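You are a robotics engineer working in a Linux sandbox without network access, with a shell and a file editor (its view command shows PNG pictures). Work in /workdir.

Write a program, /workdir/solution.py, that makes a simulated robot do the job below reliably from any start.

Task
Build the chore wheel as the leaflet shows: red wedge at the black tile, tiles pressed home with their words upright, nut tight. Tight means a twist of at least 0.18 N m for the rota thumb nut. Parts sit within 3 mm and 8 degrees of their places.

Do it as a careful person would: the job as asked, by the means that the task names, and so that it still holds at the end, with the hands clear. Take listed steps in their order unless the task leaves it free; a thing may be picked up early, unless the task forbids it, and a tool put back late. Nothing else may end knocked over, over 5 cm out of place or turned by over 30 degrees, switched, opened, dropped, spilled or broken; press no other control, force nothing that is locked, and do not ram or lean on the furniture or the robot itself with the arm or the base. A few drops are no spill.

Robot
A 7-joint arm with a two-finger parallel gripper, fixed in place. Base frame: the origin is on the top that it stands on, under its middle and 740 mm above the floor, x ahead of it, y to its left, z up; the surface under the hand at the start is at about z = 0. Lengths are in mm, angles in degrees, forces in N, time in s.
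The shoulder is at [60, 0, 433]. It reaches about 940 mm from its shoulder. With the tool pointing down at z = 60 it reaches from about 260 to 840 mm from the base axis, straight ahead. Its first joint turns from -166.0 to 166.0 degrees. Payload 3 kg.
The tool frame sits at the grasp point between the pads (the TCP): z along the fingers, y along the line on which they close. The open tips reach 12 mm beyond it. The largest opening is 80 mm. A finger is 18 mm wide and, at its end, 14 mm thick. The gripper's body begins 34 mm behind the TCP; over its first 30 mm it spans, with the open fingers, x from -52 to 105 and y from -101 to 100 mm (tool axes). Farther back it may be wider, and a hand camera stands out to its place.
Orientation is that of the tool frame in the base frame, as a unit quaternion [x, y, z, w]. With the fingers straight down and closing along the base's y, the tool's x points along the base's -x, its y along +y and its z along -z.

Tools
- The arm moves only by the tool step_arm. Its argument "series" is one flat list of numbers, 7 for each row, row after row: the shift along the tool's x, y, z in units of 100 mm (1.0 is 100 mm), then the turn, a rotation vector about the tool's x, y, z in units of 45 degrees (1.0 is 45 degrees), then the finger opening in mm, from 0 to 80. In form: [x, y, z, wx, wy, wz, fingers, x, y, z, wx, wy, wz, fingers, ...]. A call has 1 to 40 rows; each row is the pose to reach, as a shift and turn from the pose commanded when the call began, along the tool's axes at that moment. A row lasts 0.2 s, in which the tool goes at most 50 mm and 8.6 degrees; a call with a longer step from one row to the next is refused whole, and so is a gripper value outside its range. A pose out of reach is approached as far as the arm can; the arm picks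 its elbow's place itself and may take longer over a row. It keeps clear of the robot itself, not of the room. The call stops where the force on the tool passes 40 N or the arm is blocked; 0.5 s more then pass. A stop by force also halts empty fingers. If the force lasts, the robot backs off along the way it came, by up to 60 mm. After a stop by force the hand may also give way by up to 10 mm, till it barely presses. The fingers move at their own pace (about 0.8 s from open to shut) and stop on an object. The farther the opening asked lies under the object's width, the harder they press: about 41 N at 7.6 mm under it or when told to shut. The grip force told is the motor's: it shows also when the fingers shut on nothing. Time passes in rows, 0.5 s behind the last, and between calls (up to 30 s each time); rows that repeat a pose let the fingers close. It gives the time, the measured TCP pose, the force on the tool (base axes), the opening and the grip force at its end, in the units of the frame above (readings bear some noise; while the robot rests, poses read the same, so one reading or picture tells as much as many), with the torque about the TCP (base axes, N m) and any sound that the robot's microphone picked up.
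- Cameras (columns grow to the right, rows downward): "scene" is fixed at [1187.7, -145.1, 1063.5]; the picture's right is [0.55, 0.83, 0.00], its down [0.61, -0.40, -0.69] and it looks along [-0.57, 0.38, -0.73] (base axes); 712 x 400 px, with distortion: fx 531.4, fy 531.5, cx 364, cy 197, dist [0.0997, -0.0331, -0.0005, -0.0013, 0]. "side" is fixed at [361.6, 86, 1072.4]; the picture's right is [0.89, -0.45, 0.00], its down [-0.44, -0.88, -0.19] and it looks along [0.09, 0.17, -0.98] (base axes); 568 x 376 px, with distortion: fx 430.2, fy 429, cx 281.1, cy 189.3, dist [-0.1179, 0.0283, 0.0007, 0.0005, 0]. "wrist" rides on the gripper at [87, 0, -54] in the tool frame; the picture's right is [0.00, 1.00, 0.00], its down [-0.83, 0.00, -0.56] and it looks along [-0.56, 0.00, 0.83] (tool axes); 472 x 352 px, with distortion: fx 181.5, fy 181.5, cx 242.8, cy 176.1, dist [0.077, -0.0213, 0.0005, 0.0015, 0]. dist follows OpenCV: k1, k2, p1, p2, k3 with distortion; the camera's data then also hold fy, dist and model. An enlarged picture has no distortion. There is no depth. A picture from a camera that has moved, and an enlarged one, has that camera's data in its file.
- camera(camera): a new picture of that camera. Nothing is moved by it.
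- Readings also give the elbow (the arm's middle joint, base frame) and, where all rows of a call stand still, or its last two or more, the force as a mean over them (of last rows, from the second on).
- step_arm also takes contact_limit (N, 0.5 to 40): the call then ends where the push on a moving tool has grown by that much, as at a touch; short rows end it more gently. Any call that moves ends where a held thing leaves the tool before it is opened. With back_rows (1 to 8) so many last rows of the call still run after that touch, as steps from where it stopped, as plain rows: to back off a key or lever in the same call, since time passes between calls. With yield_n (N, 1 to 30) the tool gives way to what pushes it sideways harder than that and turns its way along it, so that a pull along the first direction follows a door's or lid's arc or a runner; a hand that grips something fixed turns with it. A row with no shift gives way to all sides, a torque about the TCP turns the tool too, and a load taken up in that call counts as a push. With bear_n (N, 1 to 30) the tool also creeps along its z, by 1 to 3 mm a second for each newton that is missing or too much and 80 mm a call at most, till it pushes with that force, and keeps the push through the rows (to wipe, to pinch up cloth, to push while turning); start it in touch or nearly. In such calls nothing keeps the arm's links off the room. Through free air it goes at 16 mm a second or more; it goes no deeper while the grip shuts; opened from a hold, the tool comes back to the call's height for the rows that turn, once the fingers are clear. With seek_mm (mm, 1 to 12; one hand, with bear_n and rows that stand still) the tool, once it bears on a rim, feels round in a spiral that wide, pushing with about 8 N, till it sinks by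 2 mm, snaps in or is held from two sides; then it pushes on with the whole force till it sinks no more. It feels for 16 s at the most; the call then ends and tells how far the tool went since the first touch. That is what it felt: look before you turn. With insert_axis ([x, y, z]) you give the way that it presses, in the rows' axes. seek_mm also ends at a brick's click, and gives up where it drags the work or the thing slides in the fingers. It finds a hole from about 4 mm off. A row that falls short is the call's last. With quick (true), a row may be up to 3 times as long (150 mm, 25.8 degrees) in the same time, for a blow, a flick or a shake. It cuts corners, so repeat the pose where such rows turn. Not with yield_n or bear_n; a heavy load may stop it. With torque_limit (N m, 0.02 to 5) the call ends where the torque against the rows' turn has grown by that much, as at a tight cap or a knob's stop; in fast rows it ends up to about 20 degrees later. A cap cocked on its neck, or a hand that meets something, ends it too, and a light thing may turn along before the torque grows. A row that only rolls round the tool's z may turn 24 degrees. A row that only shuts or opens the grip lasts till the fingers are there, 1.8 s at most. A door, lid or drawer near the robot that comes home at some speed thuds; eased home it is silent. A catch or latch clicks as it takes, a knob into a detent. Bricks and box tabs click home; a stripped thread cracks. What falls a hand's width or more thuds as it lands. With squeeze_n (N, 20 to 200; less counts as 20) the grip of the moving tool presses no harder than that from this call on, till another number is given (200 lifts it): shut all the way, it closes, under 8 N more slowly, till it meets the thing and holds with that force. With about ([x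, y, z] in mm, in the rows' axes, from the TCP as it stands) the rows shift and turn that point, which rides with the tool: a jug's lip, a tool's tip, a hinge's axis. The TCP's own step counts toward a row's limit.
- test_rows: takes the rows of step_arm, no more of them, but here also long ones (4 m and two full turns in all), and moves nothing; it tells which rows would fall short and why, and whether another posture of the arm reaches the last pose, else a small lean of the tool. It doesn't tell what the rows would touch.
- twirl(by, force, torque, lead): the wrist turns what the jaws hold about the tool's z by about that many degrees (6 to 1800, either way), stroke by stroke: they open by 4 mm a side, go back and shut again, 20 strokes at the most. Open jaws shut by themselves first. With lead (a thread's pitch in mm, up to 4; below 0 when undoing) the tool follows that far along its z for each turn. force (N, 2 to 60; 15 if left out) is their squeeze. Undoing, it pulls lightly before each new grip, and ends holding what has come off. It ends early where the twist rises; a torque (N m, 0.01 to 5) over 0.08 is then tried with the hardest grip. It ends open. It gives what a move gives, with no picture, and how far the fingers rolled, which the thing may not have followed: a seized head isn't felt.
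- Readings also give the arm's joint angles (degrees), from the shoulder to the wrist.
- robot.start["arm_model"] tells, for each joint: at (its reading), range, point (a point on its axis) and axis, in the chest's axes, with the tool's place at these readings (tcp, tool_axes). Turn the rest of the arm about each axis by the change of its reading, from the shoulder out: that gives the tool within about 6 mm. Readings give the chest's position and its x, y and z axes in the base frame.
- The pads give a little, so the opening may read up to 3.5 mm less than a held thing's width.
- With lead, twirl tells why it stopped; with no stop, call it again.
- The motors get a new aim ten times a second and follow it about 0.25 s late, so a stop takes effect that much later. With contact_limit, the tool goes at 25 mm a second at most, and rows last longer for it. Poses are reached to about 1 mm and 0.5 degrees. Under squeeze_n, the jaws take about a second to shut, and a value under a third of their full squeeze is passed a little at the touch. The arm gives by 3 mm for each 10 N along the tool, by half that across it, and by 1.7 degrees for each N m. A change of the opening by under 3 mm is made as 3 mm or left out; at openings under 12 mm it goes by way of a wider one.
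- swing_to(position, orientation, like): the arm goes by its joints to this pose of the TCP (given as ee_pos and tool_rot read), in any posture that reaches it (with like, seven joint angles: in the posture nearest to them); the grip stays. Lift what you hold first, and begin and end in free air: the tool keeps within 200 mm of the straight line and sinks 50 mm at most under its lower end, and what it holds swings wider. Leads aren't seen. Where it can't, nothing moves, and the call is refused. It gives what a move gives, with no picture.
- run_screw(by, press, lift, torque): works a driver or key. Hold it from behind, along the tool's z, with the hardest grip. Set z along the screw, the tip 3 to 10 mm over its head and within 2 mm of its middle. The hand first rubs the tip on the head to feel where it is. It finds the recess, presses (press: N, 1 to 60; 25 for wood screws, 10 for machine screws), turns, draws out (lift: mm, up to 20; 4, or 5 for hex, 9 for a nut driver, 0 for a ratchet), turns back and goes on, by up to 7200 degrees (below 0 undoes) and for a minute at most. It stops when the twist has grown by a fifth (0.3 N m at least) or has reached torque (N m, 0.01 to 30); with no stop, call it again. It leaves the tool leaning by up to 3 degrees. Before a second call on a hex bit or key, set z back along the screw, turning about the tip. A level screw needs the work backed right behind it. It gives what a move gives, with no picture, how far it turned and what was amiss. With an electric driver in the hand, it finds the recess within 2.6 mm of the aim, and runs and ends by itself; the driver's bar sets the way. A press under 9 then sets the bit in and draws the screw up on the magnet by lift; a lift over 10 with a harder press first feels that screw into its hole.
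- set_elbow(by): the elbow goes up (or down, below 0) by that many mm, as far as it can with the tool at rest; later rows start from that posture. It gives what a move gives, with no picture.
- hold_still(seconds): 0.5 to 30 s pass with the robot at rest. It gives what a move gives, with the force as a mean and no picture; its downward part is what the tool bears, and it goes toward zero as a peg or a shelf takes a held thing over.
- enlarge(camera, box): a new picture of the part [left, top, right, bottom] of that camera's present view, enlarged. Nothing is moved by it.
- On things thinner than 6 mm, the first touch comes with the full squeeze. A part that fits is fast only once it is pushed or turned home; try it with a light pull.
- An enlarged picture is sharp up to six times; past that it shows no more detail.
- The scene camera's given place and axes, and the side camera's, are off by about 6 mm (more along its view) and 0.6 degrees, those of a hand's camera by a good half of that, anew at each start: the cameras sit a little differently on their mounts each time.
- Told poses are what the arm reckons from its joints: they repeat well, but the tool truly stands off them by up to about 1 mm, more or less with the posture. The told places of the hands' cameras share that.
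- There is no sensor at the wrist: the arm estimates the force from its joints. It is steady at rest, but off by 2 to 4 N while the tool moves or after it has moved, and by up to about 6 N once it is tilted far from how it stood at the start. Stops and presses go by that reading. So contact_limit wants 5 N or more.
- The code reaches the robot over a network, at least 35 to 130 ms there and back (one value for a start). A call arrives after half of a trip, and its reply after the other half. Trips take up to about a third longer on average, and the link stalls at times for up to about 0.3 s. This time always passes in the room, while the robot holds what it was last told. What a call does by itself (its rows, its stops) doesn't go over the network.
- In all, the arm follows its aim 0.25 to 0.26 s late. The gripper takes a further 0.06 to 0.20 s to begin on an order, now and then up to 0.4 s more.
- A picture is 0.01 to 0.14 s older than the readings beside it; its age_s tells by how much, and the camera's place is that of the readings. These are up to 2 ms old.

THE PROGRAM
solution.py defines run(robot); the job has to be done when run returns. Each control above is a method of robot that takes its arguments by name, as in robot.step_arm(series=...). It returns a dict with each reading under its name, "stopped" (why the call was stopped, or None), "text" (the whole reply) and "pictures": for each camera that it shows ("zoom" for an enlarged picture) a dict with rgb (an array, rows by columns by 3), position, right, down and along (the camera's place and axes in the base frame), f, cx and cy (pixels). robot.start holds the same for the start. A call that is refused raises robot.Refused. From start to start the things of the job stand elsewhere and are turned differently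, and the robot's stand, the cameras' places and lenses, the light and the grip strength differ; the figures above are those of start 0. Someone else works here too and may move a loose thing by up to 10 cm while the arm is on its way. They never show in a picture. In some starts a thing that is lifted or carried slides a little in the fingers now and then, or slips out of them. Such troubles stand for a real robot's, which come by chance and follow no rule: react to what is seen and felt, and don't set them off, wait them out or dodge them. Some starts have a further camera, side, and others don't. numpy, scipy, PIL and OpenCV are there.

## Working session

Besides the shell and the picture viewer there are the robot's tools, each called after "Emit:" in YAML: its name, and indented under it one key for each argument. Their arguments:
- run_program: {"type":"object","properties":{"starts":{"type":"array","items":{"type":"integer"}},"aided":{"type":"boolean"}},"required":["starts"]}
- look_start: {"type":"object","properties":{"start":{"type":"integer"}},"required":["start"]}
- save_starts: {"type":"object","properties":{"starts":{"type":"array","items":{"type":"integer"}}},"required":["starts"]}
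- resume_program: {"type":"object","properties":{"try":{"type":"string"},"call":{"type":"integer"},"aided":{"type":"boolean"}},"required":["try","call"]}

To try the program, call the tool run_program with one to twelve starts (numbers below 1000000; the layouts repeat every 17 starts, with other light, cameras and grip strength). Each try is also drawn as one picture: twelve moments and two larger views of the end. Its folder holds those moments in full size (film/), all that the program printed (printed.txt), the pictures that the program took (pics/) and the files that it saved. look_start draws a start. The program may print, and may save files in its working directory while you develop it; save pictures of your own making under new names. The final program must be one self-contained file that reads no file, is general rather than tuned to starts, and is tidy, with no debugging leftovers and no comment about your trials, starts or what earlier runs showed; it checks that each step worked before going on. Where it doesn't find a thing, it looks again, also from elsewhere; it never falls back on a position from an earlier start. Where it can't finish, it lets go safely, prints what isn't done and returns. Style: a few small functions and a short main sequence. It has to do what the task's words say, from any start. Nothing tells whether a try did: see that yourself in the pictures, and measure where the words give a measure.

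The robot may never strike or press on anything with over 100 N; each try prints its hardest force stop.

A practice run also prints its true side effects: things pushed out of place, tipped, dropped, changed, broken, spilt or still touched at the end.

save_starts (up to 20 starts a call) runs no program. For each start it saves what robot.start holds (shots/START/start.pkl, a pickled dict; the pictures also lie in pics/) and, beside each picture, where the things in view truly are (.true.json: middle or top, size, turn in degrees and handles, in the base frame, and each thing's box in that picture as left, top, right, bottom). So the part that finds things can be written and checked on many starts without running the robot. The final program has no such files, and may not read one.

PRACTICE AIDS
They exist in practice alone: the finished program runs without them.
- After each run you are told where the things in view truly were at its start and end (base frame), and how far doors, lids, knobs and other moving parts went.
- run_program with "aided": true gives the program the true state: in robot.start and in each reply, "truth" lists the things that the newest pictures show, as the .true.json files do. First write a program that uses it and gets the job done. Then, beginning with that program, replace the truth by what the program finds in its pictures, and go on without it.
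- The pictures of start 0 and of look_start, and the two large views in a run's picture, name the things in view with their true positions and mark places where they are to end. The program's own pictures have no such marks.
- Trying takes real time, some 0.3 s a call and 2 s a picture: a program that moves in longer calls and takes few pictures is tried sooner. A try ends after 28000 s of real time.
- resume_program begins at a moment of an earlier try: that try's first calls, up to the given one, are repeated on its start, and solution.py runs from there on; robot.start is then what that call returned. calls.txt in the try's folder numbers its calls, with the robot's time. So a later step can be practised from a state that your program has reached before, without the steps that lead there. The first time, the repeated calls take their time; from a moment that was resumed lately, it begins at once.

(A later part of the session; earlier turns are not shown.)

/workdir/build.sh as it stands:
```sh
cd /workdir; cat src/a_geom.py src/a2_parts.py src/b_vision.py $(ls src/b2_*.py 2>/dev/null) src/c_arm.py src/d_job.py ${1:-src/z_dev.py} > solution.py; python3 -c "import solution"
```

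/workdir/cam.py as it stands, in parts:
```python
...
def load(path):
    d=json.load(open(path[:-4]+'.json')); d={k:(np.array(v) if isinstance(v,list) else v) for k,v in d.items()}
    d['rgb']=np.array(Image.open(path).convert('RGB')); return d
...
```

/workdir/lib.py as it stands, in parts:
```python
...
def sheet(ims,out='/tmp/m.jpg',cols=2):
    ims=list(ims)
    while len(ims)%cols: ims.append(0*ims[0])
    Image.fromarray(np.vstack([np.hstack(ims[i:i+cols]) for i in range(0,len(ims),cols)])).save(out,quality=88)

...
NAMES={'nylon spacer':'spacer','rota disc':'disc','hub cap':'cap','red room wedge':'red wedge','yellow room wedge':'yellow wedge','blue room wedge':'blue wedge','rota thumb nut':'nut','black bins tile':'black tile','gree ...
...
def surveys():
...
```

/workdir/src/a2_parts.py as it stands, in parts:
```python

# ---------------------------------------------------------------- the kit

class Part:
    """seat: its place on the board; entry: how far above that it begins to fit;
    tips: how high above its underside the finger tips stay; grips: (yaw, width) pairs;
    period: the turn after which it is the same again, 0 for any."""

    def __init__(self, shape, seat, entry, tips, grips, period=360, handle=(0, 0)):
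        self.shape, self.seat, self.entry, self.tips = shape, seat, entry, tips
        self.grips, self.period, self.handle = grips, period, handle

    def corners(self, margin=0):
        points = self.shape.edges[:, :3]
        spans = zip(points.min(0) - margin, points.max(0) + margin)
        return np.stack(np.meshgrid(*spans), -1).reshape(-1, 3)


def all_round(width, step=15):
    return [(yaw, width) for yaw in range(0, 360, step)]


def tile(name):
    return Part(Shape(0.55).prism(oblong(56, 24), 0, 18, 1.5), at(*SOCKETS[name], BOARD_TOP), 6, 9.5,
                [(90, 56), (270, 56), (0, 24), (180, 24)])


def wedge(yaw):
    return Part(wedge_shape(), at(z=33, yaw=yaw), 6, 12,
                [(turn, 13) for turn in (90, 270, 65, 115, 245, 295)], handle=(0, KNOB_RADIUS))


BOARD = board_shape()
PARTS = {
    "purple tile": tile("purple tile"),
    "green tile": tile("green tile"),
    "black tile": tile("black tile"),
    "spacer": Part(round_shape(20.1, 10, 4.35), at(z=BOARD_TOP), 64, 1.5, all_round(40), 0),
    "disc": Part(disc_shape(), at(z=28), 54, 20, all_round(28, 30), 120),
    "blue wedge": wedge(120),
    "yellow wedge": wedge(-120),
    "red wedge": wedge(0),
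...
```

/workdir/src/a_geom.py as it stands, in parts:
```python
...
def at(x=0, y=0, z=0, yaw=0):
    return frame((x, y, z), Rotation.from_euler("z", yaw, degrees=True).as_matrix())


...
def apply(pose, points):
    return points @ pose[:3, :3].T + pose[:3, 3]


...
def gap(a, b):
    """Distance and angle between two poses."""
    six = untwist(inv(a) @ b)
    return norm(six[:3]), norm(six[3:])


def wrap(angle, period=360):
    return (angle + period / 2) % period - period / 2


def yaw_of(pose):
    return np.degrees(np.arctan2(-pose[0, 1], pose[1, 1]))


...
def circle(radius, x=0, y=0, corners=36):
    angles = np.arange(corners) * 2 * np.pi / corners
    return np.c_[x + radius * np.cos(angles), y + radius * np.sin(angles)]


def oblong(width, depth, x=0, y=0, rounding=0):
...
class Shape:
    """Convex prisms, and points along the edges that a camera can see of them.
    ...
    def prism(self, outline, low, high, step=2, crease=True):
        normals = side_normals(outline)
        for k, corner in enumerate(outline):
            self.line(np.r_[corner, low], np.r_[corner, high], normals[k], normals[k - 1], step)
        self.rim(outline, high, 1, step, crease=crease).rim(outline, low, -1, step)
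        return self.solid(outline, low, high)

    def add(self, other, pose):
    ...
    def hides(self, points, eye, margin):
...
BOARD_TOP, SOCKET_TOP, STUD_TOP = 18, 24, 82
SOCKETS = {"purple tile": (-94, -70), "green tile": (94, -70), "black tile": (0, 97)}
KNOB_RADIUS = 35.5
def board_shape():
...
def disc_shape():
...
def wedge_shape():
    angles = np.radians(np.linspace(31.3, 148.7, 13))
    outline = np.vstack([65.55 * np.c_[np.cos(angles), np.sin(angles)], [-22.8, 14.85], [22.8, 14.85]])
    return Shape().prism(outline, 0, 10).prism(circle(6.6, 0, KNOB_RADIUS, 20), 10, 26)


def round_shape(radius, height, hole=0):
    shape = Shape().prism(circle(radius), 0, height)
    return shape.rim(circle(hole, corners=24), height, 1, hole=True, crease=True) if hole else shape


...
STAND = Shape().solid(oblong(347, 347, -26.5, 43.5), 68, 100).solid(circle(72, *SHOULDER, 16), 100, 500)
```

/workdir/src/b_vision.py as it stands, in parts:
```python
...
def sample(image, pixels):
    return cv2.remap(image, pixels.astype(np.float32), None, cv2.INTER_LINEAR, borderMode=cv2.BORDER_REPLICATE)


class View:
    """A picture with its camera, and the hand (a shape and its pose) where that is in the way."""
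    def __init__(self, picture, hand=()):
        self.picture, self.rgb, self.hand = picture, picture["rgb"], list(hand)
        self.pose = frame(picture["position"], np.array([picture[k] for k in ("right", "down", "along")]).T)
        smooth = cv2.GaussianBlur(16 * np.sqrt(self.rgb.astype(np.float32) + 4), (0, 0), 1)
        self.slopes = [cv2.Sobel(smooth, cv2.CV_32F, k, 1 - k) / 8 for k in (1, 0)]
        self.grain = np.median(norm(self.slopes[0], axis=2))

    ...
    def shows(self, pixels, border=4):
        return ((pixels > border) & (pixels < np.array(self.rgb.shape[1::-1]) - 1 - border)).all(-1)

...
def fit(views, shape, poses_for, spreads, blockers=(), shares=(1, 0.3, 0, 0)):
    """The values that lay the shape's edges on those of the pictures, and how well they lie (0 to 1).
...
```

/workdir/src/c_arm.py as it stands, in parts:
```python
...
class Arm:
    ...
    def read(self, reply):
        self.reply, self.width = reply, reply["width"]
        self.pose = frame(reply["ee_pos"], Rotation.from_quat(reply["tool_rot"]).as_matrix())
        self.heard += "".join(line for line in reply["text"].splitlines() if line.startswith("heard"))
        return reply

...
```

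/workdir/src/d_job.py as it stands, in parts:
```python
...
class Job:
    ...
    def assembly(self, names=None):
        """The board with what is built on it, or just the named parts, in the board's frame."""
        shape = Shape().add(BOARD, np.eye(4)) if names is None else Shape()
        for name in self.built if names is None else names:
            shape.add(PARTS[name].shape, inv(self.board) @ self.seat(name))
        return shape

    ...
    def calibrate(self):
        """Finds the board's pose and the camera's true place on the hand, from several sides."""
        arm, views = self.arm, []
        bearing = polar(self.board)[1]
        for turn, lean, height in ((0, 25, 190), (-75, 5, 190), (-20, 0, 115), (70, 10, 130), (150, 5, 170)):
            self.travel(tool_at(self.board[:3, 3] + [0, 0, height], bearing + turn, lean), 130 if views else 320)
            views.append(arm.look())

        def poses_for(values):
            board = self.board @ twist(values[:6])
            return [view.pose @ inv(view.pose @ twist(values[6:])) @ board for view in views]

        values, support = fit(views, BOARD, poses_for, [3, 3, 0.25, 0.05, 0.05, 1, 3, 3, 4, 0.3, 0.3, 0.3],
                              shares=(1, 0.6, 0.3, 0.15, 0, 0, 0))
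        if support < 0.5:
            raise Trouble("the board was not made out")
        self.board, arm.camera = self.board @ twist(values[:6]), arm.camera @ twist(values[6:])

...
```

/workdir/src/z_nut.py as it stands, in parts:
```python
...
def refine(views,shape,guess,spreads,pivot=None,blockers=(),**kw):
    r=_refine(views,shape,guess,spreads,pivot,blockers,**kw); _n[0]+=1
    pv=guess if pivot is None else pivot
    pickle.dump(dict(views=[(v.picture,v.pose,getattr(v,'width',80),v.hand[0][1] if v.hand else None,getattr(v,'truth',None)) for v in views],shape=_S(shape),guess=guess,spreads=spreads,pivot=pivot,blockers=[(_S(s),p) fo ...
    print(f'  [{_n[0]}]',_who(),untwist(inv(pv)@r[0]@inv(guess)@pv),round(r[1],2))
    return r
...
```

View /tmp/m.jpg

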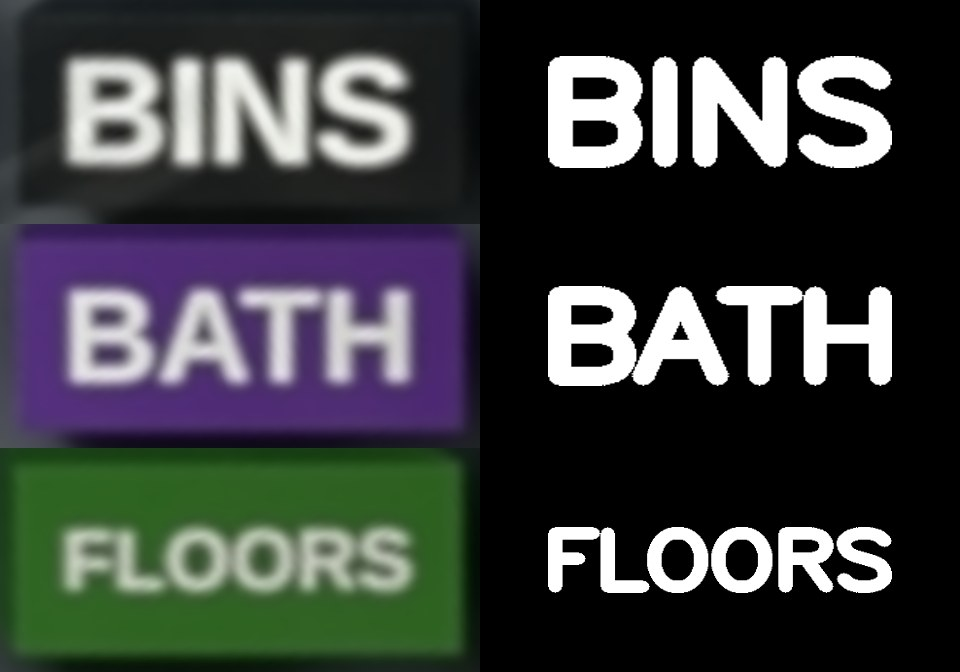

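```bash
cd /workdir && python3 - <<'E'
s=open('src/a2_parts.py').read()
s='''

# ---------------------------------------------------------------- the kit

class Look:
    """How a thing looks from above: its shape, the height of its face, its colour (hue, how far that
    may stray, least and most saturation), the turn after which it is the same again (0 for any),
    and the word on its face with the height of the letters."""

    def __init__(self, shape, face, colour, period=360, word=None):
        self.shape, self.face, self.colour, self.period, self.word = shape, face, colour, period, word

    def corners(self, margin=0):
        points = self.shape.edges[:, :3]
        spans = zip(points.min(0) - margin, points.max(0) + margin)
        return np.stack(np.meshgrid(*spans), -1).reshape(-1, 3)


class Part(Look):
    """seat: its place on the board; entry: how far above that it begins to fit; tips: how high above
    its underside the finger tips stay; grips: (yaw, width) pairs; handle: where it is gripped."""

    def __init__(self, look, seat, entry, tips, grips, handle=(0, 0)):
        super().__init__(*look)
        self.seat, self.entry, self.tips, self.grips, self.handle = seat, entry, tips, grips, handle


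def all_round(width, step=15):
    return [(yaw, width) for yaw in range(0, 360, step)]


def tile(name, colour, word):
    look = Shape(0.55).prism(oblong(56, 24), 0, 18, 1.5), 18, colour, 360, word
    return Part(look, at(*SOCKETS[name], BOARD_TOP), 6, 9.5, [(90, 56), (270, 56), (0, 24), (180, 24)])


def wedge(yaw, colour):
    grips = [(turn, 13) for turn in (90, 270, 65, 115, 245, 295)]
    return Part((wedge_shape(), 10, colour), at(z=33, yaw=yaw), 6, 12, grips, (0, KNOB_RADIUS))


def grey(saturation):
    return 0, 180, 0, saturation


BOARD = Look(board_shape(), BOARD_TOP, grey(0.42))
NUT_SHAPE = Shape().prism(circle(14.5), 4, 16).prism(circle(8), 0, 4, 6)
PARTS = {
    "purple tile": tile("purple tile", (270, 30, 0.25, 1), ("BATH", 12.5)),
    "green tile": tile("green tile", (112, 35, 0.3, 1), ("FLOORS", 8.3)),
    "black tile": tile("black tile", grey(0.5), ("BINS", 14)),
    "spacer": Part((round_shape(20.1, 10, 4.35), 10, grey(0.35), 0), at(z=BOARD_TOP), 64, 1.5, all_round(40)),
    "disc": Part((disc_shape(), 11.3, (32, 14, 0.45, 1), 120), at(z=28), 54, 20, all_round(28, 30)),
    "blue wedge": wedge(120, (211, 18, 0.5, 1)),
    "yellow wedge": wedge(-120, (50, 12, 0.65, 1)),
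    "red wedge": wedge(0, (2, 16, 0.5, 1)),
    "cap": Part((round_shape(21.5, 26, 4.4), 26, (44, 16, 0.5, 1), 0), at(z=45), 21, 16.5, all_round(43)),
    "nut": Part((NUT_SHAPE, 16, grey(0.55), 0), at(z=71), 11, 4, all_round(30)),
}
'''
open('src/a2_parts.py','w').write(s)
s=open('src/d_job.py').read().replace('add(BOARD,','add(BOARD.shape,').replace('fit(views, BOARD,','fit(views, BOARD.shape,')
open('src/d_job.py','w').write(s)
E
cat > src/b2_find.py <<'E'


# ---------------------------------------------------------------- finding things

def flattened(view, plane, half, step):
    """The picture laid on the plane, half pixels to each side: columns along its x, rows along its y."""
    ticks = np.arange(-half, half + 1) * step
    pixels = view.pixels(np.stack(np.meshgrid(ticks, ticks, [0]), -1)[:, :, 0], plane)
    return sample(view.rgb, pixels).astype(np.float32), view.shows(pixels, 1)


def edge_field(rgb):
    """For each pixel the way across its edge, as a vector at twice that angle; long at clear edges."""
    smooth = cv2.GaussianBlur(16 * np.sqrt(rgb + 4), (0, 0), 0.8)
    x, y = (cv2.Sobel(smooth, cv2.CV_32F, k, 1 - k) / 8 for k in (1, 0))
    field = np.stack([(x * x - y * y).sum(2), 2 * (x * y).sum(2)], -1)
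    return field / ((x * x + y * y).sum(2, keepdims=True) + 12)


def tinted(rgb, colour):
    hue, stray, least, most = colour
    hsv = cv2.cvtColor(rgb, cv2.COLOR_RGB2HSV)
    return np.float32((abs(wrap(hsv[..., 0] - hue)) <= stray) & (hsv[..., 1] >= least) & (hsv[..., 1] <= most))


def lettering(word, height, step):
    """The white word as it stands on a tile's face."""
    ink = cv2.putText(np.zeros((120, 400), np.uint8), word, (10, 90), cv2.FONT_HERSHEY_SIMPLEX, 3, 255, 14)
    x, y, width, depth = cv2.boundingRect(ink)
    ticks = [np.arange(-round(size / step), round(size / step) + 1) * step for size in (25, 9.5)]
    pixels = np.stack(np.meshgrid(*ticks), -1) * [width / 43, -depth / height] + [x + width / 2, y + depth / 2]
    return sample(cv2.GaussianBlur(np.float32(ink), (0, 0), 3.5 * step), pixels)


def stencils(look, step):
    """The edges of a thing's face, and its area, as filters for a flattened picture."""
    edges = look.shape.edges
    x, y, _, along_x, along_y = edges[(abs(edges[:, 2] - look.face) < 0.5) & (abs(edges[:, 5]) < 0.1), :5].T
    half = int(abs(np.r_[x, y]).max() / step) + 1
    pixels = np.int32(np.round(np.c_[x, y] / step)) + half
    rim, area = np.zeros((2 * half + 1, 2 * half + 1, 2), np.float32), np.zeros((2 * half + 1,) * 2, np.float32)
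    np.add.at(rim, tuple(pixels.T[::-1]), np.c_[along_y ** 2 - along_x ** 2, -2 * along_x * along_y] / len(x))
    cv2.fillConvexPoly(area, cv2.convexHull(pixels), 1)
    return rim, area / area.sum()


def matched(image, stencil, method=cv2.TM_CCORR):
    rows, columns = (size // 2 for size in stencil.shape[:2])
    return cv2.matchTemplate(cv2.copyMakeBorder(image, rows, rows, columns, columns, cv2.BORDER_CONSTANT), stencil, method)


def likeness(rgb, look, step):
    """How well the colour, and the word if there is one, fit with the thing at each pixel (0 to 1)."""
    score = (matched(tinted(rgb, look.colour), stencils(look, step)[1]) / 0.45).clip(0, 1)
    if look.word:
        score *= (matched(rgb.min(2), lettering(*look.word, step), cv2.TM_CCOEFF_NORMED) / 0.8).clip(0, 1) ** 2
    return score


def likeness_at(view, look, pose):
    rgb, _ = flattened(view, pose @ at(z=look.face), int(abs(look.corners()[:, :2]).max()) + 4, 1)
    middle = len(rgb) // 2
    return likeness(rgb, look, 1)[middle - 3:middle + 4, middle - 3:middle + 4].max()


def sightings(view, look, middle, reach, step, count=5):
    """The likeliest poses of an upright thing within reach of the middle, and on its level."""
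    half, rim, found = int(reach / step), stencils(look, step)[0], []
    flat, seen = flattened(view, at(*middle[:2], middle[2] + look.face), half, step)
    for yaw in np.arange(0, look.period or 1, 3 if look is BOARD else 5):
        turn = cv2.getRotationMatrix2D((half, half), float(yaw), 1)
        rgb, inside = (cv2.warpAffine(np.float32(image), turn, seen.shape) for image in (flat, seen))
        score = matched(edge_field(rgb) * cv2.erode(inside, None, iterations=3)[..., None], rim).clip(0)
        score = (score + 0.5 * bool(look.word)) * likeness(rgb, look, step) * inside
        peaks = np.argwhere((score == ndimage.maximum_filter(score, 9)) & (score > 0.6 * score.max()))
        found += [(score[y, x], at(*middle, yaw) @ at((x - half) * step, (y - half) * step)) for y, x in peaks]
    kept = []
    for _, pose in sorted(found, key=lambda pair: -pair[0]):
        if len(kept) < count and all(gap(pose, other)[0] > 15 or gap(pose, other)[1] > 130 for other in kept):
            kept.append(pose)
    return kept
E
cat > t31.py <<'E'
from lib import *
import sys
S=surveys()
for n,d in S.items():
    line=f'{n} '
    for k,v,mid,reach,step in (('scene',View(d['start']['pictures']['scene']),(200,0,0),900,4),('wrist',d['views'][0],d['true']['board'][:3,3]+[20,-20,0],260,2.5)):
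        t=time.time(); c=sightings(v,BOARD,np.array(mid),reach,step); t=time.time()-t
        r=[refine([v],BOARD.shape,p,[4,4,5,.3,.3,2]) for p in c]
        line+=f' | {k} {t:.1f}s '+' '.join(f'{s:.2f}/{likeness_at(v,BOARD,p):.1f}'+('*%.0f,%.0f'%gap(p,d['true']['board']) if gap(p,d['true']['board'])[0]<40 else '') for p,s in r)
    print(line)
E
python3 t31.py
```

```text
17  | scene 5.1s 0.80/1.0*15,1 0.39/1.0 0.39/1.0 0.34/1.0 0.32/1.0 | wrist 1.2s 0.89/1.0*5,1 0.38/1.0 0.50/1.0 0.45/1.0 0.30/1.0
18  | scene 4.9s 0.73/1.0*12,1 0.38/1.0 0.38/1.0 0.39/1.0 0.41/1.0 | wrist 1.3s 0.85/1.0*4,0 0.48/1.0 0.43/1.0 0.41/1.0 0.28/1.0*21,8
19  | scene 5.1s 0.73/1.0*7,1 0.56/1.0 0.43/1.0 0.45/1.0 0.37/1.0 | wrist 1.3s 0.82/1.0*9,1 0.40/1.0 0.26/1.0*16,9 0.42/1.0 0.35/1.0
20  | scene 4.9s 0.75/1.0*9,0 0.39/1.0 0.43/1.0 0.40/1.0 0.36/1.0 | wrist 1.3s 0.86/1.0*6,0 0.27/1.0*18,7 0.42/1.0 0.31/1.0 0.45/0.9
21  | scene 5.1s 0.72/1.0*10,1 0.38/1.0 0.37/1.0 0.34/1.0 0.37/1.0 | wrist 1.2s 0.84/1.0*5,1 0.46/1.0 0.44/1.0 0.27/1.0*12,9 0.37/1.0
22  | scene 5.2s 0.75/1.0*9,0 0.38/1.0 0.37/1.0 0.40/1.0 0.35/1.0*38,0 | wrist 1.3s 0.85/1.0*2,0 0.37/1.0 0.30/1.0 0.44/1.0 0.30/1.0*28,1
23  | scene 5.3s 0.82/1.0*14,0 0.46/1.0 0.42/1.0 0.38/1.0 0.39/1.0 | wrist 1.3s 0.83/1.0*11,0 0.28/1.0*23,8 0.40/1.0 0.32/1.0 0.31/1.0*8,6
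24  | scene 5.0s 0.77/1.0*14,1 0.40/1.0 0.38/1.0 0.40/1.0 0.33/1.0 | wrist 1.3s 0.83/1.0*6,0 0.45/1.0 0.41/1.0 0.25/1.0 0.26/1.0
25  | scene 5.2s 0.78/1.0*18,0 0.38/1.0 0.36/1.0 0.31/1.0 0.36/1.0 | wrist 1.3s 0.85/1.0*9,1 0.29/1.0*23,7 0.43/1.0 0.29/1.0 0.23/1.0*29,10
26  | scene 5.1s 0.79/1.0*18,0 0.40/1.0 0.41/1.0 0.49/1.0 0.44/1.0*27,0 | wrist 1.3s 0.87/1.0*9,0 0.22/1.0*28,9 0.41/1.0 0.21/1.0*27,90 0.39/1.0
27  | scene 5.0s 0.42/1.0 0.35/1.0 0.56/1.0*10,0 0.28/1.0 0.24/1.0 | wrist 1.3s 0.85/1.0*7,0 0.45/1.0 0.30/1.0 0.37/1.0 0.25/1.0*14,9
28  | scene 5.1s 0.84/1.0*8,0 0.32/1.0 0.37/1.0 0.35/1.0 0.38/1.0*19,1 | wrist 1.3s 0.85/1.0*6,1 0.44/1.0 0.26/1.0 0.36/1.0*24,1 0.38/1.0
29  | scene 4.9s 0.79/1.0*21,1 0.38/1.0 0.38/1.0 0.38/1.0 0.36/1.0 | wrist 1.3s 0.84/1.0*3,0 0.48/1.0 0.27/1.0 0.43/1.0 0.36/1.0*25,0
30  | scene 5.0s 0.40/1.0 0.59/1.0*13,0 0.39/1.0 0.39/1.0 0.26/1.0 | wrist 1.3s 0.86/1.0*5,1 0.45/1.0 0.35/1.0*33,1 0.48/1.0 0.39/1.0
31  | scene 5.1s 0.75/1.0*6,0 0.34/1.0 0.40/1.0 0.37/1.0 0.39/1.0 | wrist 1.4s 0.84/1.0*3,0 0.42/1.0 0.37/1.0*29,1 0.44/1.0 0.28/1.0
32  | scene 5.4s 0.76/1.0*17,0 0.40/1.0 0.38/1.0 0.38/1.0 0.41/1.0 | wrist 1.3s 0.80/1.0*4,0 0.36/1.0*27,1 0.46/1.0 0.43/1.0 0.29/1.0
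33  | scene 4.8s 0.87/1.0*12,0 0.42/1.0 0.37/1.0 0.35/1.0 0.31/1.0 | wrist 1.4s 0.83/1.0*7,0 0.26/1.0 0.44/1.0 0.38/1.0 0.20/1.0*32,88
```

```bash
cd /workdir && cat > t32.py <<'E'
from lib import *
import sys
S=surveys()
for name in (sys.argv[1:] or PARTS):
    part=PARTS[name]; good=[]; bad=[]; T=0; miss=[]
    for n,d in S.items():
        for k,x in ((0,0),(1,-270),(2,270)):
            v=d['views'][k]; mid=apply(d['true']['board'],np.array([x,20,3.]))
            t=time.time(); c=sightings(v,part,mid,200,1.2 if part.period!=120 else 2,3)
            r=[refine([v],part.shape,p,[1.5,1.5,2,.2,.2,3]) for p in c]; r=[(p,s,likeness_at(v,part,p)) for p,s in r]; T+=time.time()-t
            tr=d['true'][name]; hit=False
            for i,(p,s,l) in enumerate(r):
                ok=norm((p-tr)[:2,3])<12 and (not part.period or abs(wrap(yaw_of(p)-yaw_of(tr),part.period))<10)
                if ok and k and not hit: good.append((s*l,s,l,i,n)); hit=True
                elif not ok: bad.append((s*l,s,l,n,k,*p[:2,3]))
            if not hit and k==(2 if 'tile' in name or 'wedge' in name else 1): miss.append(n)
    good=np.array(sorted(good)); bad=np.array(sorted(bad)[::-1])
    print(name,f'{T/51:.2f}s miss',miss,'rank',good[:,3].max(),'\n  worst',*good[:3],'\n  false',*bad[:3].round(2))
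E
python3 t32.py
```

```text
Still running in the background as job /tmp/bash_jobs.1000/81605ff75822 (pid 3418).
```

```bash
cat /tmp/bash_jobs.1000/81605ff75822/stdout /tmp/bash_jobs.1000/81605ff75822/stderr
```

```text
purple tile 2.27s miss [] rank 0.0 
  worst [ 0.69  0.69  1.    0.   23.  ] [ 0.75  0.75  1.    0.   33.  ] [ 0.76  0.76  1.    0.   30.  ] 
  false [  0.59   0.87   0.68  19.     2.   743.85 318.64] [  0.58   0.84   0.7   27.     2.   738.52 325.21] [   0.58    0.81    0.72   32.      2.    267.77 -748.91]
green tile 2.48s miss [] rank 0.0 
  worst [ 0.64  0.64  1.    0.   18.  ] [ 0.65  0.65  1.    0.   33.  ] [ 0.68  0.68  1.    0.   23.  ] 
  false [  0.69   0.86   0.8   19.     2.   742.04 403.57] [  0.67   0.79   0.85  21.     2.   750.02 407.14] [  0.67   0.79   0.85  24.     2.   732.71 403.11]
black tile 2.40s miss [31] rank 0.0 
  worst [ 0.54  0.54  1.    0.   25.  ] [ 0.56  0.56  1.    0.   23.  ] [ 0.58  0.58  1.    0.   30.  ] 
  false [  0.68   0.77   0.88  28.     2.   761.93 237.26] [  0.66   0.73   0.9   22.     2.   740.04 233.65] [  0.65   0.71   0.92  19.     2.   745.92 233.86]
spacer 0.09s miss [] rank 0.0 
  worst [ 0.81  0.81  1.    0.   26.  ] [ 0.81  0.81  1.    0.   21.  ] [ 0.82  0.82  1.    0.   22.  ] 
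  false [  0.59   0.59   1.    19.     2.   749.82 249.33] [   0.57    0.57    1.     29.      2.    190.33 -603.46] [   0.55    0.55    1.     32.      2.    285.05 -755.01]
disc 0.43s miss [] rank 0.0 
  worst [ 0.71  0.71  1.    0.   26.  ] [ 0.73  0.73  1.    0.   23.  ] [ 0.77  0.77  1.    0.   33.  ] 
  false [  0.33   0.33   1.    31.     1.   113.18 445.44] [  0.33   0.36   0.91  20.     1.   122.32 329.46] [  0.31   0.34   0.91  25.     1.   123.97 334.02]
blue wedge 1.55s miss [] rank 0.0 
  worst [ 0.84  0.84  1.    0.   33.  ] [ 0.87  0.87  1.    0.   32.  ] [ 0.88  0.88  1.    0.   31.  ] 
  false [  0.89   0.92   0.96  17.     1.    93.23 170.36] [  0.53   0.53   1.    31.     2.   635.43 352.13] [  0.53   0.53   1.    21.     2.   648.6  361.51]
yellow wedge 1.47s miss [] rank 0.0 
  worst [ 0.76  0.76  1.    0.   29.  ] [ 0.77  0.77  1.    0.   23.  ] [ 0.78  0.78  1.    0.   19.  ] 
  false [   0.57    0.57    1.     32.      1.    314.02 -106.95] [  0.49   0.49   1.    17.     2.   643.27 441.85] [  0.49   0.49   1.    28.     2.   639.71 436.28]
red wedge 1.61s miss [] rank 0.0 
  worst [ 0.71  0.71  1.    0.   31.  ] [ 0.76  0.76  1.    0.   30.  ] [ 0.76  0.76  1.    0.   26.  ] 
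  false [  0.54   0.54   1.    28.     2.   655.53 277.89] [  0.54   0.54   1.    19.     2.   641.58 276.58] [  0.54   0.54   1.    20.     2.   587.93 277.19]
cap 0.09s miss [33] rank 0.0 
  worst [ 0.7   0.83  0.85  0.   29.  ] [ 0.74  0.74  1.    0.   32.  ] [ 0.75  0.75  1.    0.   26.  ] 
  false [  0.42   0.42   1.    33.     1.   403.12  47.42] [  0.41   0.41   1.    27.     2.   611.59 397.71] [  0.41   0.41   1.    28.     2.   642.28 410.12]
nut 0.08s miss [] rank 1.0 
  worst [ 0.7  0.7  1.   0.  28. ] [ 0.7  0.7  1.   0.  31. ] [ 0.72  0.72  1.    0.   26.  ] 
  false [  0.73   0.73   1.    18.     0.   282.64 418.01] [   0.72    0.72    1.     29.      0.    358.94 -236.66] [  0.72   0.72   1.    20.     0.   334.9  396.42]
```

```bash
cd /workdir && cat > t33.py <<'E'
from lib import *
S=surveys(); ims=[]
for n,k in ((33,1),(32,1),(29,1),(32,2)):
    ims.append(cv2.resize(S[n]['views'][k].rgb,(600,446)))
sheet(ims)
E
python3 t33.py
```

```text
(no output)
```

View /tmp/m.jpg

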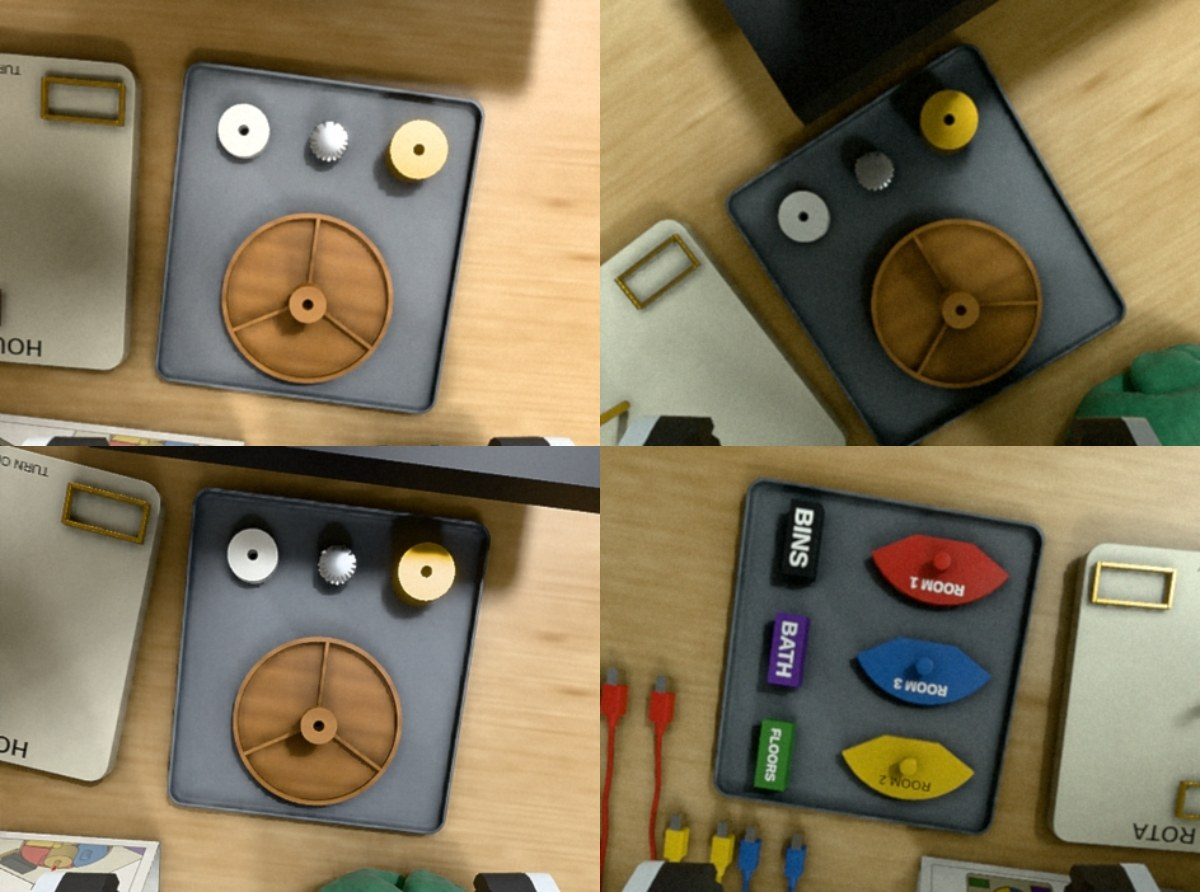

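```bash
cd /workdir && python3 - <<'E'
s=open('src/b2_find.py').read()
s=s.replace('''    pixels = view.pixels(np.stack(np.meshgrid(ticks, ticks, [0]), -1)[:, :, 0], plane)
    return sample(view.rgb, pixels).astype(np.float32), view.shows(pixels, 1)
''','''    points = apply(plane, np.stack(np.meshgrid(ticks, ticks, [0]), -1)[:, :, 0])
    pixels = view.pixels(points)
    seen = view.shows(pixels, 1)
    seen[seen] = ~STAND.hides(points[seen], view.pose[:3, 3], 0)
    return np.float32(sample(view.rgb, pixels)), np.float32(seen)
''')
s=s.replace('''    return np.float32((abs(wrap(hsv[..., 0] - hue)) <= stray) & (hsv[..., 1] >= least) & (hsv[..., 1] <= most))''',
'''    glare = (hsv[..., 2] > 235) & (hsv[..., 1] < least)
    return np.float32(glare | (abs(wrap(hsv[..., 0] - hue)) <= stray) & (hsv[..., 1] >= least) & (hsv[..., 1] <= most))''')
s=s.replace('''        score *= (matched(rgb.min(2), lettering(*look.word, step), cv2.TM_CCOEFF_NORMED) / 0.8).clip(0, 1) ** 2''',
'''        score *= matched(rgb.min(2), lettering(*look.word, step), cv2.TM_CCOEFF_NORMED).clip(0) ** 2''')
i=s.index('def sightings')
s=s[:i]+'''def sightings(view, look, middle, reach, step):
    """Scores and poses, the best first, of what may be the thing, upright near the middle and on its level."""
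    half, rim, found = int(reach / step), stencils(look, step)[0], []
    flat, seen = flattened(view, at(*middle[:2], middle[2] + look.face), half, step)
    for yaw in np.arange(0, look.period or 1, 3 if look is BOARD else 5):
        turn = cv2.getRotationMatrix2D((half, half), float(yaw), 1)
        rgb, inside = (cv2.warpAffine(image, turn, seen.shape) for image in (flat, seen))
        score = 1 if look.word else matched(edge_field(rgb) * cv2.erode(inside, None, iterations=2)[..., None], rim)
        score = score * likeness(rgb, look, step) * inside
        peaks = np.argwhere((score == ndimage.maximum_filter(score, 9)) & (score > 0.6 * score.max() + 0.02))
        found += [(score[y, x], at(*middle, yaw) @ at((x - half) * step, (y - half) * step)) for y, x in peaks]
    kept = []
    for score, pose in sorted(found, key=lambda pair: -pair[0])[:200]:
        if len(kept) < 4 and all(gap(pose, other)[0] > 20 for _, other in kept):
            kept.append((score, pose))
    return kept
'''
open('src/b2_find.py','w').write(s)
s=open('src/a2_parts.py').read().replace('(44, 16, 0.5, 1)','(44, 16, 0.4, 1)')
open('src/a2_parts.py','w').write(s)
E
cat > t32.py <<'E'
from lib import *
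import sys
cv2.setNumThreads(1)
S=surveys()
for name in list(PARTS)[int(sys.argv[1])::2]:
    part=PARTS[name]; good=[]; bad=[]; T=0; miss=[]
    for n,d in S.items():
        for k,x in ((0,0),(1,-270),(2,270)):
            v=d['views'][k]; mid=apply(d['true']['board'],np.array([x,20,3.]))
            t=time.time(); c=sightings(v,part,mid,200,1.5)
            r=[(sc,p,refine([v],part.shape,p,[1.5,1.5,2,.2,.2,3])[1]) for sc,p in c]; T+=time.time()-t
            tr=d['true'][name]; hit=False
            for i,(l,p,s) in enumerate(r):
                near=norm((p-tr)[:2,3])<14
                ok=near and (not part.period or abs(wrap(yaw_of(p)-yaw_of(tr),part.period))<10)
                if ok and k and not hit: good.append((s*l,s,l,i,n)); hit=True
                elif not ok: bad.append((s*l,s,l,n,k,*p[:2,3]))
            if not hit and k==(2 if 'tile' in name or 'wedge' in name else 1): miss.append(n)
    good=np.array(sorted(good)); bad=np.array(sorted(bad)[::-1])
    print(name,f'{T/51:.2f}s miss',miss,'rank',good[:,3].max(),'minscore',good[:,2].min().round(2),'maxfalse',bad[:,2].max().round(2),'\n  worst',*good[:2],'\n  false',*bad[:2].round(2))
E
export OMP_NUM_THREADS=1 OPENBLAS_NUM_THREADS=1; (python3 t32.py 0 > /tmp/a.txt & python3 t32.py 1 > /tmp/b.txt; wait); cat /tmp/a.txt /tmp/b.txt
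```

```text
purple tile 0.64s miss [] rank 0.0 minscore 0.74 maxfalse 0.26 
  worst [ 0.54  0.69  0.78  0.   23.  ] [ 0.57  0.74  0.77  0.   33.  ] 
  false [  0.09   0.45   0.2   24.     2.   490.96 184.71] [  0.09   0.42   0.21  30.     0.   216.34 394.71]
black tile 0.71s miss [] rank 3.0 minscore 0.32 maxfalse 0.55 
  worst [ 0.22  0.68  0.32  3.   31.  ] [ 0.45  0.54  0.83  0.   25.  ] 
  false [  0.46   0.85   0.55  30.     0.   286.15 366.43] [  0.45   0.82   0.55  22.     0.   470.5  245.5 ]
disc 0.54s miss [] rank 0.0 minscore 0.69 maxfalse 0.35 
  worst [ 0.56  0.77  0.73  0.   33.  ] [ 0.6   0.8   0.75  0.   32.  ] 
  false [  0.12   0.36   0.33  20.     1.   122.37 329.32] [  0.11   0.32   0.35  26.     1.    81.65 328.7 ]
yellow wedge 1.15s miss [] rank 0.0 minscore 0.87 maxfalse 0.78 
  worst [ 0.66  0.76  0.87  0.   29.  ] [ 0.68  0.77  0.88  0.   23.  ] 
  false [  0.37   0.5    0.75  17.     2.   645.82 437.11] [  0.37   0.48   0.77  19.     2.   631.34 432.67]
cap 0.11s miss [] rank 0.0 minscore 0.82 maxfalse 0.89 
  worst [ 0.64  0.78  0.82  0.   30.  ] [ 0.65  0.79  0.82  0.   21.  ] 
  false [  0.5    0.56   0.89  33.     1.   238.5  -29.  ] [  0.17   0.43   0.39  23.     0.   260.5  408.5 ]
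green tile 0.66s miss [] rank 0.0 minscore 0.68 maxfalse 0.38 
  worst [ 0.52  0.64  0.8   0.   33.  ] [ 0.54  0.78  0.68  0.   21.  ] 
  false [  0.09   0.45   0.19  24.     2.   490.96 184.71] [  0.09   0.25   0.34  22.     1.   -13.65 487.69]
spacer 0.11s miss [] rank 0.0 minscore 0.97 maxfalse 0.72 
  worst [ 0.78  0.8   0.97  0.   26.  ] [ 0.79  0.81  0.98  0.   21.  ] 
  false [  0.33   0.46   0.72  29.     1.   183.4  114.49] [  0.31   0.59   0.52  19.     2.   748.34 249.67]
blue wedge 1.09s miss [] rank 0.0 minscore 0.81 maxfalse 0.74 
  worst [ 0.71  0.88  0.81  0.   31.  ] [ 0.75  0.84  0.89  0.   33.  ] 
  false [  0.36   0.52   0.7   31.     2.   632.46 349.93] [  0.35   0.55   0.64  28.     2.   650.4  357.09]
red wedge 1.10s miss [] rank 0.0 minscore 0.78 maxfalse 0.72 
  worst [ 0.56  0.71  0.79  0.   31.  ] [ 0.6   0.77  0.79  0.   26.  ] 
  false [  0.38   0.53   0.72  20.     2.   586.57 274.48] [  0.38   0.55   0.7   19.     2.   641.84 273.67]
nut 0.10s miss [19] rank 1.0 minscore 0.58 maxfalse 0.69 
  worst [ 0.32  0.52  0.62  1.   17.  ] [ 0.39  0.56  0.69  0.   22.  ] 
  false [  0.53   0.97   0.54  17.     1.   107.16 366.83] [  0.43   0.92   0.47  19.     1.   104.66 371.33]
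```

```bash
cd /workdir && python3 - <<'E'
s=open('src/b2_find.py').read()
s=s.replace('''        score *= matched(rgb.min(2), lettering(*look.word, step), cv2.TM_CCOEFF_NORMED).clip(0) ** 2''',
'''        strokes = (image - cv2.GaussianBlur(image, (0, 0), 3 / step) for image in (rgb.min(2), lettering(*look.word, step)))
        score *= matched(*strokes, cv2.TM_CCOEFF_NORMED).clip(0)''')
s=s.replace('keepdims=True) + 12)','keepdims=True) + 8)').replace('(0, 0), 0.8)','(0, 0), 1)')
open('src/b2_find.py','w').write(s)
s=open('src/a2_parts.py').read().replace('grey(0.55), 0)','grey(0.45), 0)')
open('src/a2_parts.py','w').write(s)
s=open('t32.py').read().replace("list(PARTS)[int(sys.argv[1])::2]","sys.argv[1:]")
open('t32.py','w').write(s)
E
export OMP_NUM_THREADS=1 OPENBLAS_NUM_THREADS=1; (python3 t32.py "black tile" nut cap > /tmp/a.txt & python3 t32.py "green tile" "purple tile" spacer > /tmp/b.txt; wait); cat /tmp/a.txt /tmp/b.txt
cat > t33.py <<'E'
from lib import *
S=surveys(); ims=[]
for n,k in ((31,2),(19,1)):
    ims.append(cv2.resize(S[n]['views'][k].rgb,(600,446)))
sheet(ims)
E
python3 t33.py
```

```text
black tile 0.81s miss [] rank 1.0 minscore 0.48 maxfalse 0.55 
  worst [ 0.33  0.68  0.48  1.   31.  ] [ 0.44  0.54  0.82  0.   25.  ] 
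  false [  0.44   0.84   0.52  27.     2.   738.   324.5 ] [  0.41   0.81   0.51  24.     2.   732.46 316.71]
nut 0.10s miss [] rank 1.0 minscore 0.64 maxfalse 0.66 
  worst [ 0.31  0.48  0.64  1.   17.  ] [ 0.39  0.56  0.7   0.   22.  ] 
  false [  0.4    0.7    0.58  31.     0.   401.   468.5 ] [  0.38   0.66   0.58  30.     0.   305.   399.5 ]
cap 0.10s miss [] rank 0.0 minscore 0.82 maxfalse 0.92 
  worst [ 0.64  0.78  0.82  0.   30.  ] [ 0.66  0.79  0.83  0.   21.  ] 
  false [  0.52   0.56   0.92  33.     1.   238.5  -29.  ] [  0.22   0.42   0.51  30.     1.     3.13 367.92]
green tile 0.72s miss [] rank 0.0 minscore 0.68 maxfalse 0.39 
  worst [ 0.52  0.64  0.81  0.   33.  ] [ 0.53  0.78  0.68  0.   21.  ] 
  false [  0.21   0.55   0.39  22.     2.   743.5  377.5 ] [  0.2    0.53   0.38  25.     2.   695.42 382.58]
purple tile 0.64s miss [] rank 0.0 minscore 0.75 maxfalse 0.41 
  worst [ 0.54  0.69  0.79  0.   23.  ] [ 0.58  0.74  0.79  0.   33.  ] 
  false [  0.23   0.57   0.4   28.     2.   755.08 348.18] [  0.21   0.5    0.41  24.     2.   732.46 342.21]
spacer 0.11s miss [] rank 0.0 minscore 0.97 maxfalse 0.82 
  worst [ 0.78  0.8   0.97  0.   26.  ] [ 0.79  0.81  0.98  0.   21.  ] 
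  false [  0.37   0.46   0.81  29.     1.   183.4  114.49] [  0.33   0.41   0.82  33.     1.   238.5  112.  ]
```

View /tmp/m.jpg

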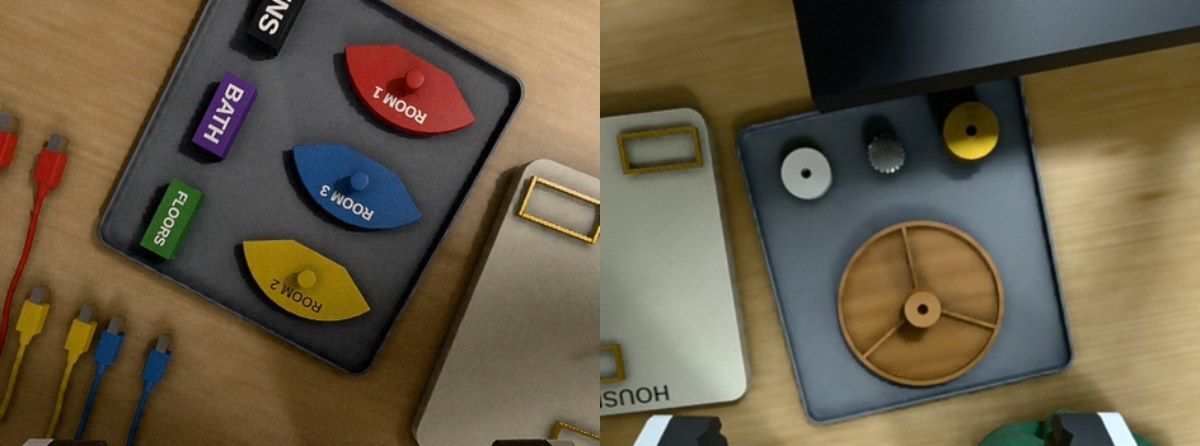

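```bash
cd /workdir && cat > t34.py <<'E'
from lib import *
import json
S=surveys()
for n,d in S.items():
    ts=list(d['start']['truth'])
    raw=pickle.load(open(sorted(glob.glob(f'runs/*_start{n}/survey.pkl'))[-1],'rb'))
    for v in raw['views']: ts+=v[3]
    for f in glob.glob(f'shots/{n-17}/pics/*.true.json'): ts+=json.load(open(f))['things']
    L=[t for t in ts if 'leaflet' in t['name']]
    if L:
        t=L[0]; print(n,apply(inv(d['true']['board']),np.array(t['centre'])),t['size'],round(wrap(t['yaw']-yaw_of(d['true']['board']))),t.get('tilt'), 'start',d['start']['ee_pos'])
print({(t['name'],tuple(t.get('size',())),tuple(t.get('foot_top_z',()))) for t in ts if t['name'] not in NAMES})
E
python3 t34.py
```

```text
17 [-44.94 318.59 133.  ] [420.0, 193.0, 265.0] 5 0 start [496.5, -116.5, 335.9]
18 [ 54.35 326.1  133.  ] [420.0, 193.0, 265.0] 1 0 start [92.3, 471.2, 259.0]
19 [ 42.2  319.67 133.  ] [420.0, 193.0, 265.0] 6 0 start [182.2, 481.1, 259.2]
20 [ 57.51 335.05 133.  ] [420.0, 193.0, 265.0] 0 0 start [477.8, 291.7, 276.7]
21 [ 40.69 324.76 133.  ] [420.0, 193.0, 265.0] 3 0 start [473.3, -81.2, 349.8]
22 [  8. 287. 133.] [420.0, 193.0, 265.0] 3 0 start [481.4, -61.1, 332.3]
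23 [ -8.3  292.94 133.  ] [420.0, 193.0, 265.0] 3 0 start [434.4, -64.8, 349.9]
24 [ 33.88 299.45 133.  ] [420.0, 193.0, 265.0] -3 0 start [352.1, 333.9, 269.1]
25 [ 50.17 310.43 133.  ] [420.0, 193.0, 265.0] -2 0 start [511.2, -47.9, 306.1]
26 [ 15.4  317.64 133.  ] [420.0, 193.0, 265.0] -4 0 start [218.1, 454.3, 351.2]
27 [-15. 300. 133.] [420.0, 193.0, 265.0] -6 0 start [527.2, 103.0, 286.0]
28 [-65.37 285.31 133.  ] [420.0, 193.0, 265.0] 8 0 start [370.0, 309.5, 279.9]
29 [  6.1  314.94 133.  ] [420.0, 193.0, 265.0] 10 0 start [468.9, -123.9, 295.0]
30 [ 17.57 317.45 133.  ] [420.0, 193.0, 265.0] -3 0 start [489.3, 256.2, 332.1]
31 [  0.45 275.03 133.  ] [420.0, 193.0, 265.0] 1 0 start [361.0, 377.4, 281.1]
32 [ 31.96 276.39 133.  ] [420.0, 193.0, 265.0] -3 0 start [99.3, -378.4, 330.0]
33 [-22. 289. 133.] [420.0, 193.0, 265.0] -2 0 start [43.5, -488.5, 307.1]
{('grey disc tray', (240.0, 260.0, 12.0), (0.0, 12.0)), ('green t-shirt', (), ()), ('red network plug', (13.0, 15.0, 49.0), (0.0, 13.0)), ('blue network plug', (13.0, 15.0, 49.0), (0.0, 13.0)), ('grey piece tray', (240.0, 260.0, 12.0), (0.0, 12.0)), ('yellow network plug', (13.0, 15.0, 49.0), (0.0, 13.0)), ('chore wheel leaflet', (420.0, 193.0, 265.0), (0.0, 265.0))}
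```

```bash
cd /workdir && cat > t35.py <<'E'
from lib import *
S=surveys(); ims=[]
for n,d in S.items():
    am=d['start']['arm_model']; 
    if n==17: print(am)
    js=am['joints'] if 'joints' in am else am
    print(n,d['start']['chest position'],[j['point'] for j in js[:2]] if isinstance(js,list) else '',list(d['start']['pictures']))
    v=d['views'][1]; im=v.rgb.copy()
    for z in (70,100):
        o=np.array([[-200,-130],[147,-130],[147,217],[-200,217],[-200,-130.]]); pts=np.vstack([np.linspace(a,b,30) for a,b in zip(o,o[1:])])
        for u in v.pixels(np.c_[pts,np.full(len(pts),z)]): cv2.circle(im,tuple(np.int32(u.clip(-99,999)).tolist()),2,(0,255,0) if z==100 else (255,0,255),-1)
    ims.append(cv2.resize(im,(300,223),interpolation=cv2.INTER_AREA))
sheet(ims,cols=6)
E
python3 t35.py | cut -c1-400
```

```text
{'at': [23.07, -10.71, -38.18, 143.59, -9.29, 45.28, -8.06], 'range': [[-164.0, 164.0], [-99.0, 99.0], [-164.0, 164.0], [6.0, 174.0], [-164.0, 164.0], [-33.0, 179.0], [-209.0, 119.0]], 'point': [[60.0, 0.0, 0.0], [60.0, 0.0, 0.0], [6.0, -23.0, 310.5], [84.6, -45.0, 322.6], [409.5, -104.3, 110.0], [409.5, -104.3, 110.0], [496.6, -116.6, 3.0]], 'axis': [[0.0, 0.0, 1.0], [-0.3918, 0.92, 0.0], [-0.170
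17 [0.0, 0.1, 432.9]  ['scene', 'wrist', 'side']
18 [0.1, 0.0, 433.0]  ['scene', 'wrist', 'side']
19 [0.0, -0.1, 433.2]  ['scene', 'wrist', 'side']
20 [0.1, 0.1, 433.0]  ['scene', 'wrist', 'side']
21 [0.1, -0.0, 433.1]  ['scene', 'wrist', 'side']
22 [-0.1, -0.1, 432.8]  ['scene', 'wrist', 'side']
23 [0.1, 0.1, 432.9]  ['scene', 'wrist', 'side']
24 [0.0, 0.1, 433.0]  ['scene', 'wrist', 'side']
25 [-0.2, 0.1, 433.1]  ['scene', 'wrist', 'side']
26 [-0.0, 0.1, 433.0]  ['scene', 'wrist', 'side']
27 [0.1, -0.0, 433.1]  ['scene', 'wrist', 'side']
28 [0.0, -0.1, 433.1]  ['scene', 'wrist', 'side']
29 [0.1, 0.1, 432.9]  ['scene', 'wrist', 'side']
30 [-0.1, -0.0, 433.0]  ['scene', 'wrist', 'side']
31 [-0.1, -0.1, 433.1]  ['scene', 'wrist', 'side']
32 [0.1, 0.0, 433.0]  ['scene', 'wrist', 'side']
33 [-0.1, -0.0, 432.8]  ['scene', 'wrist', 'side']
```

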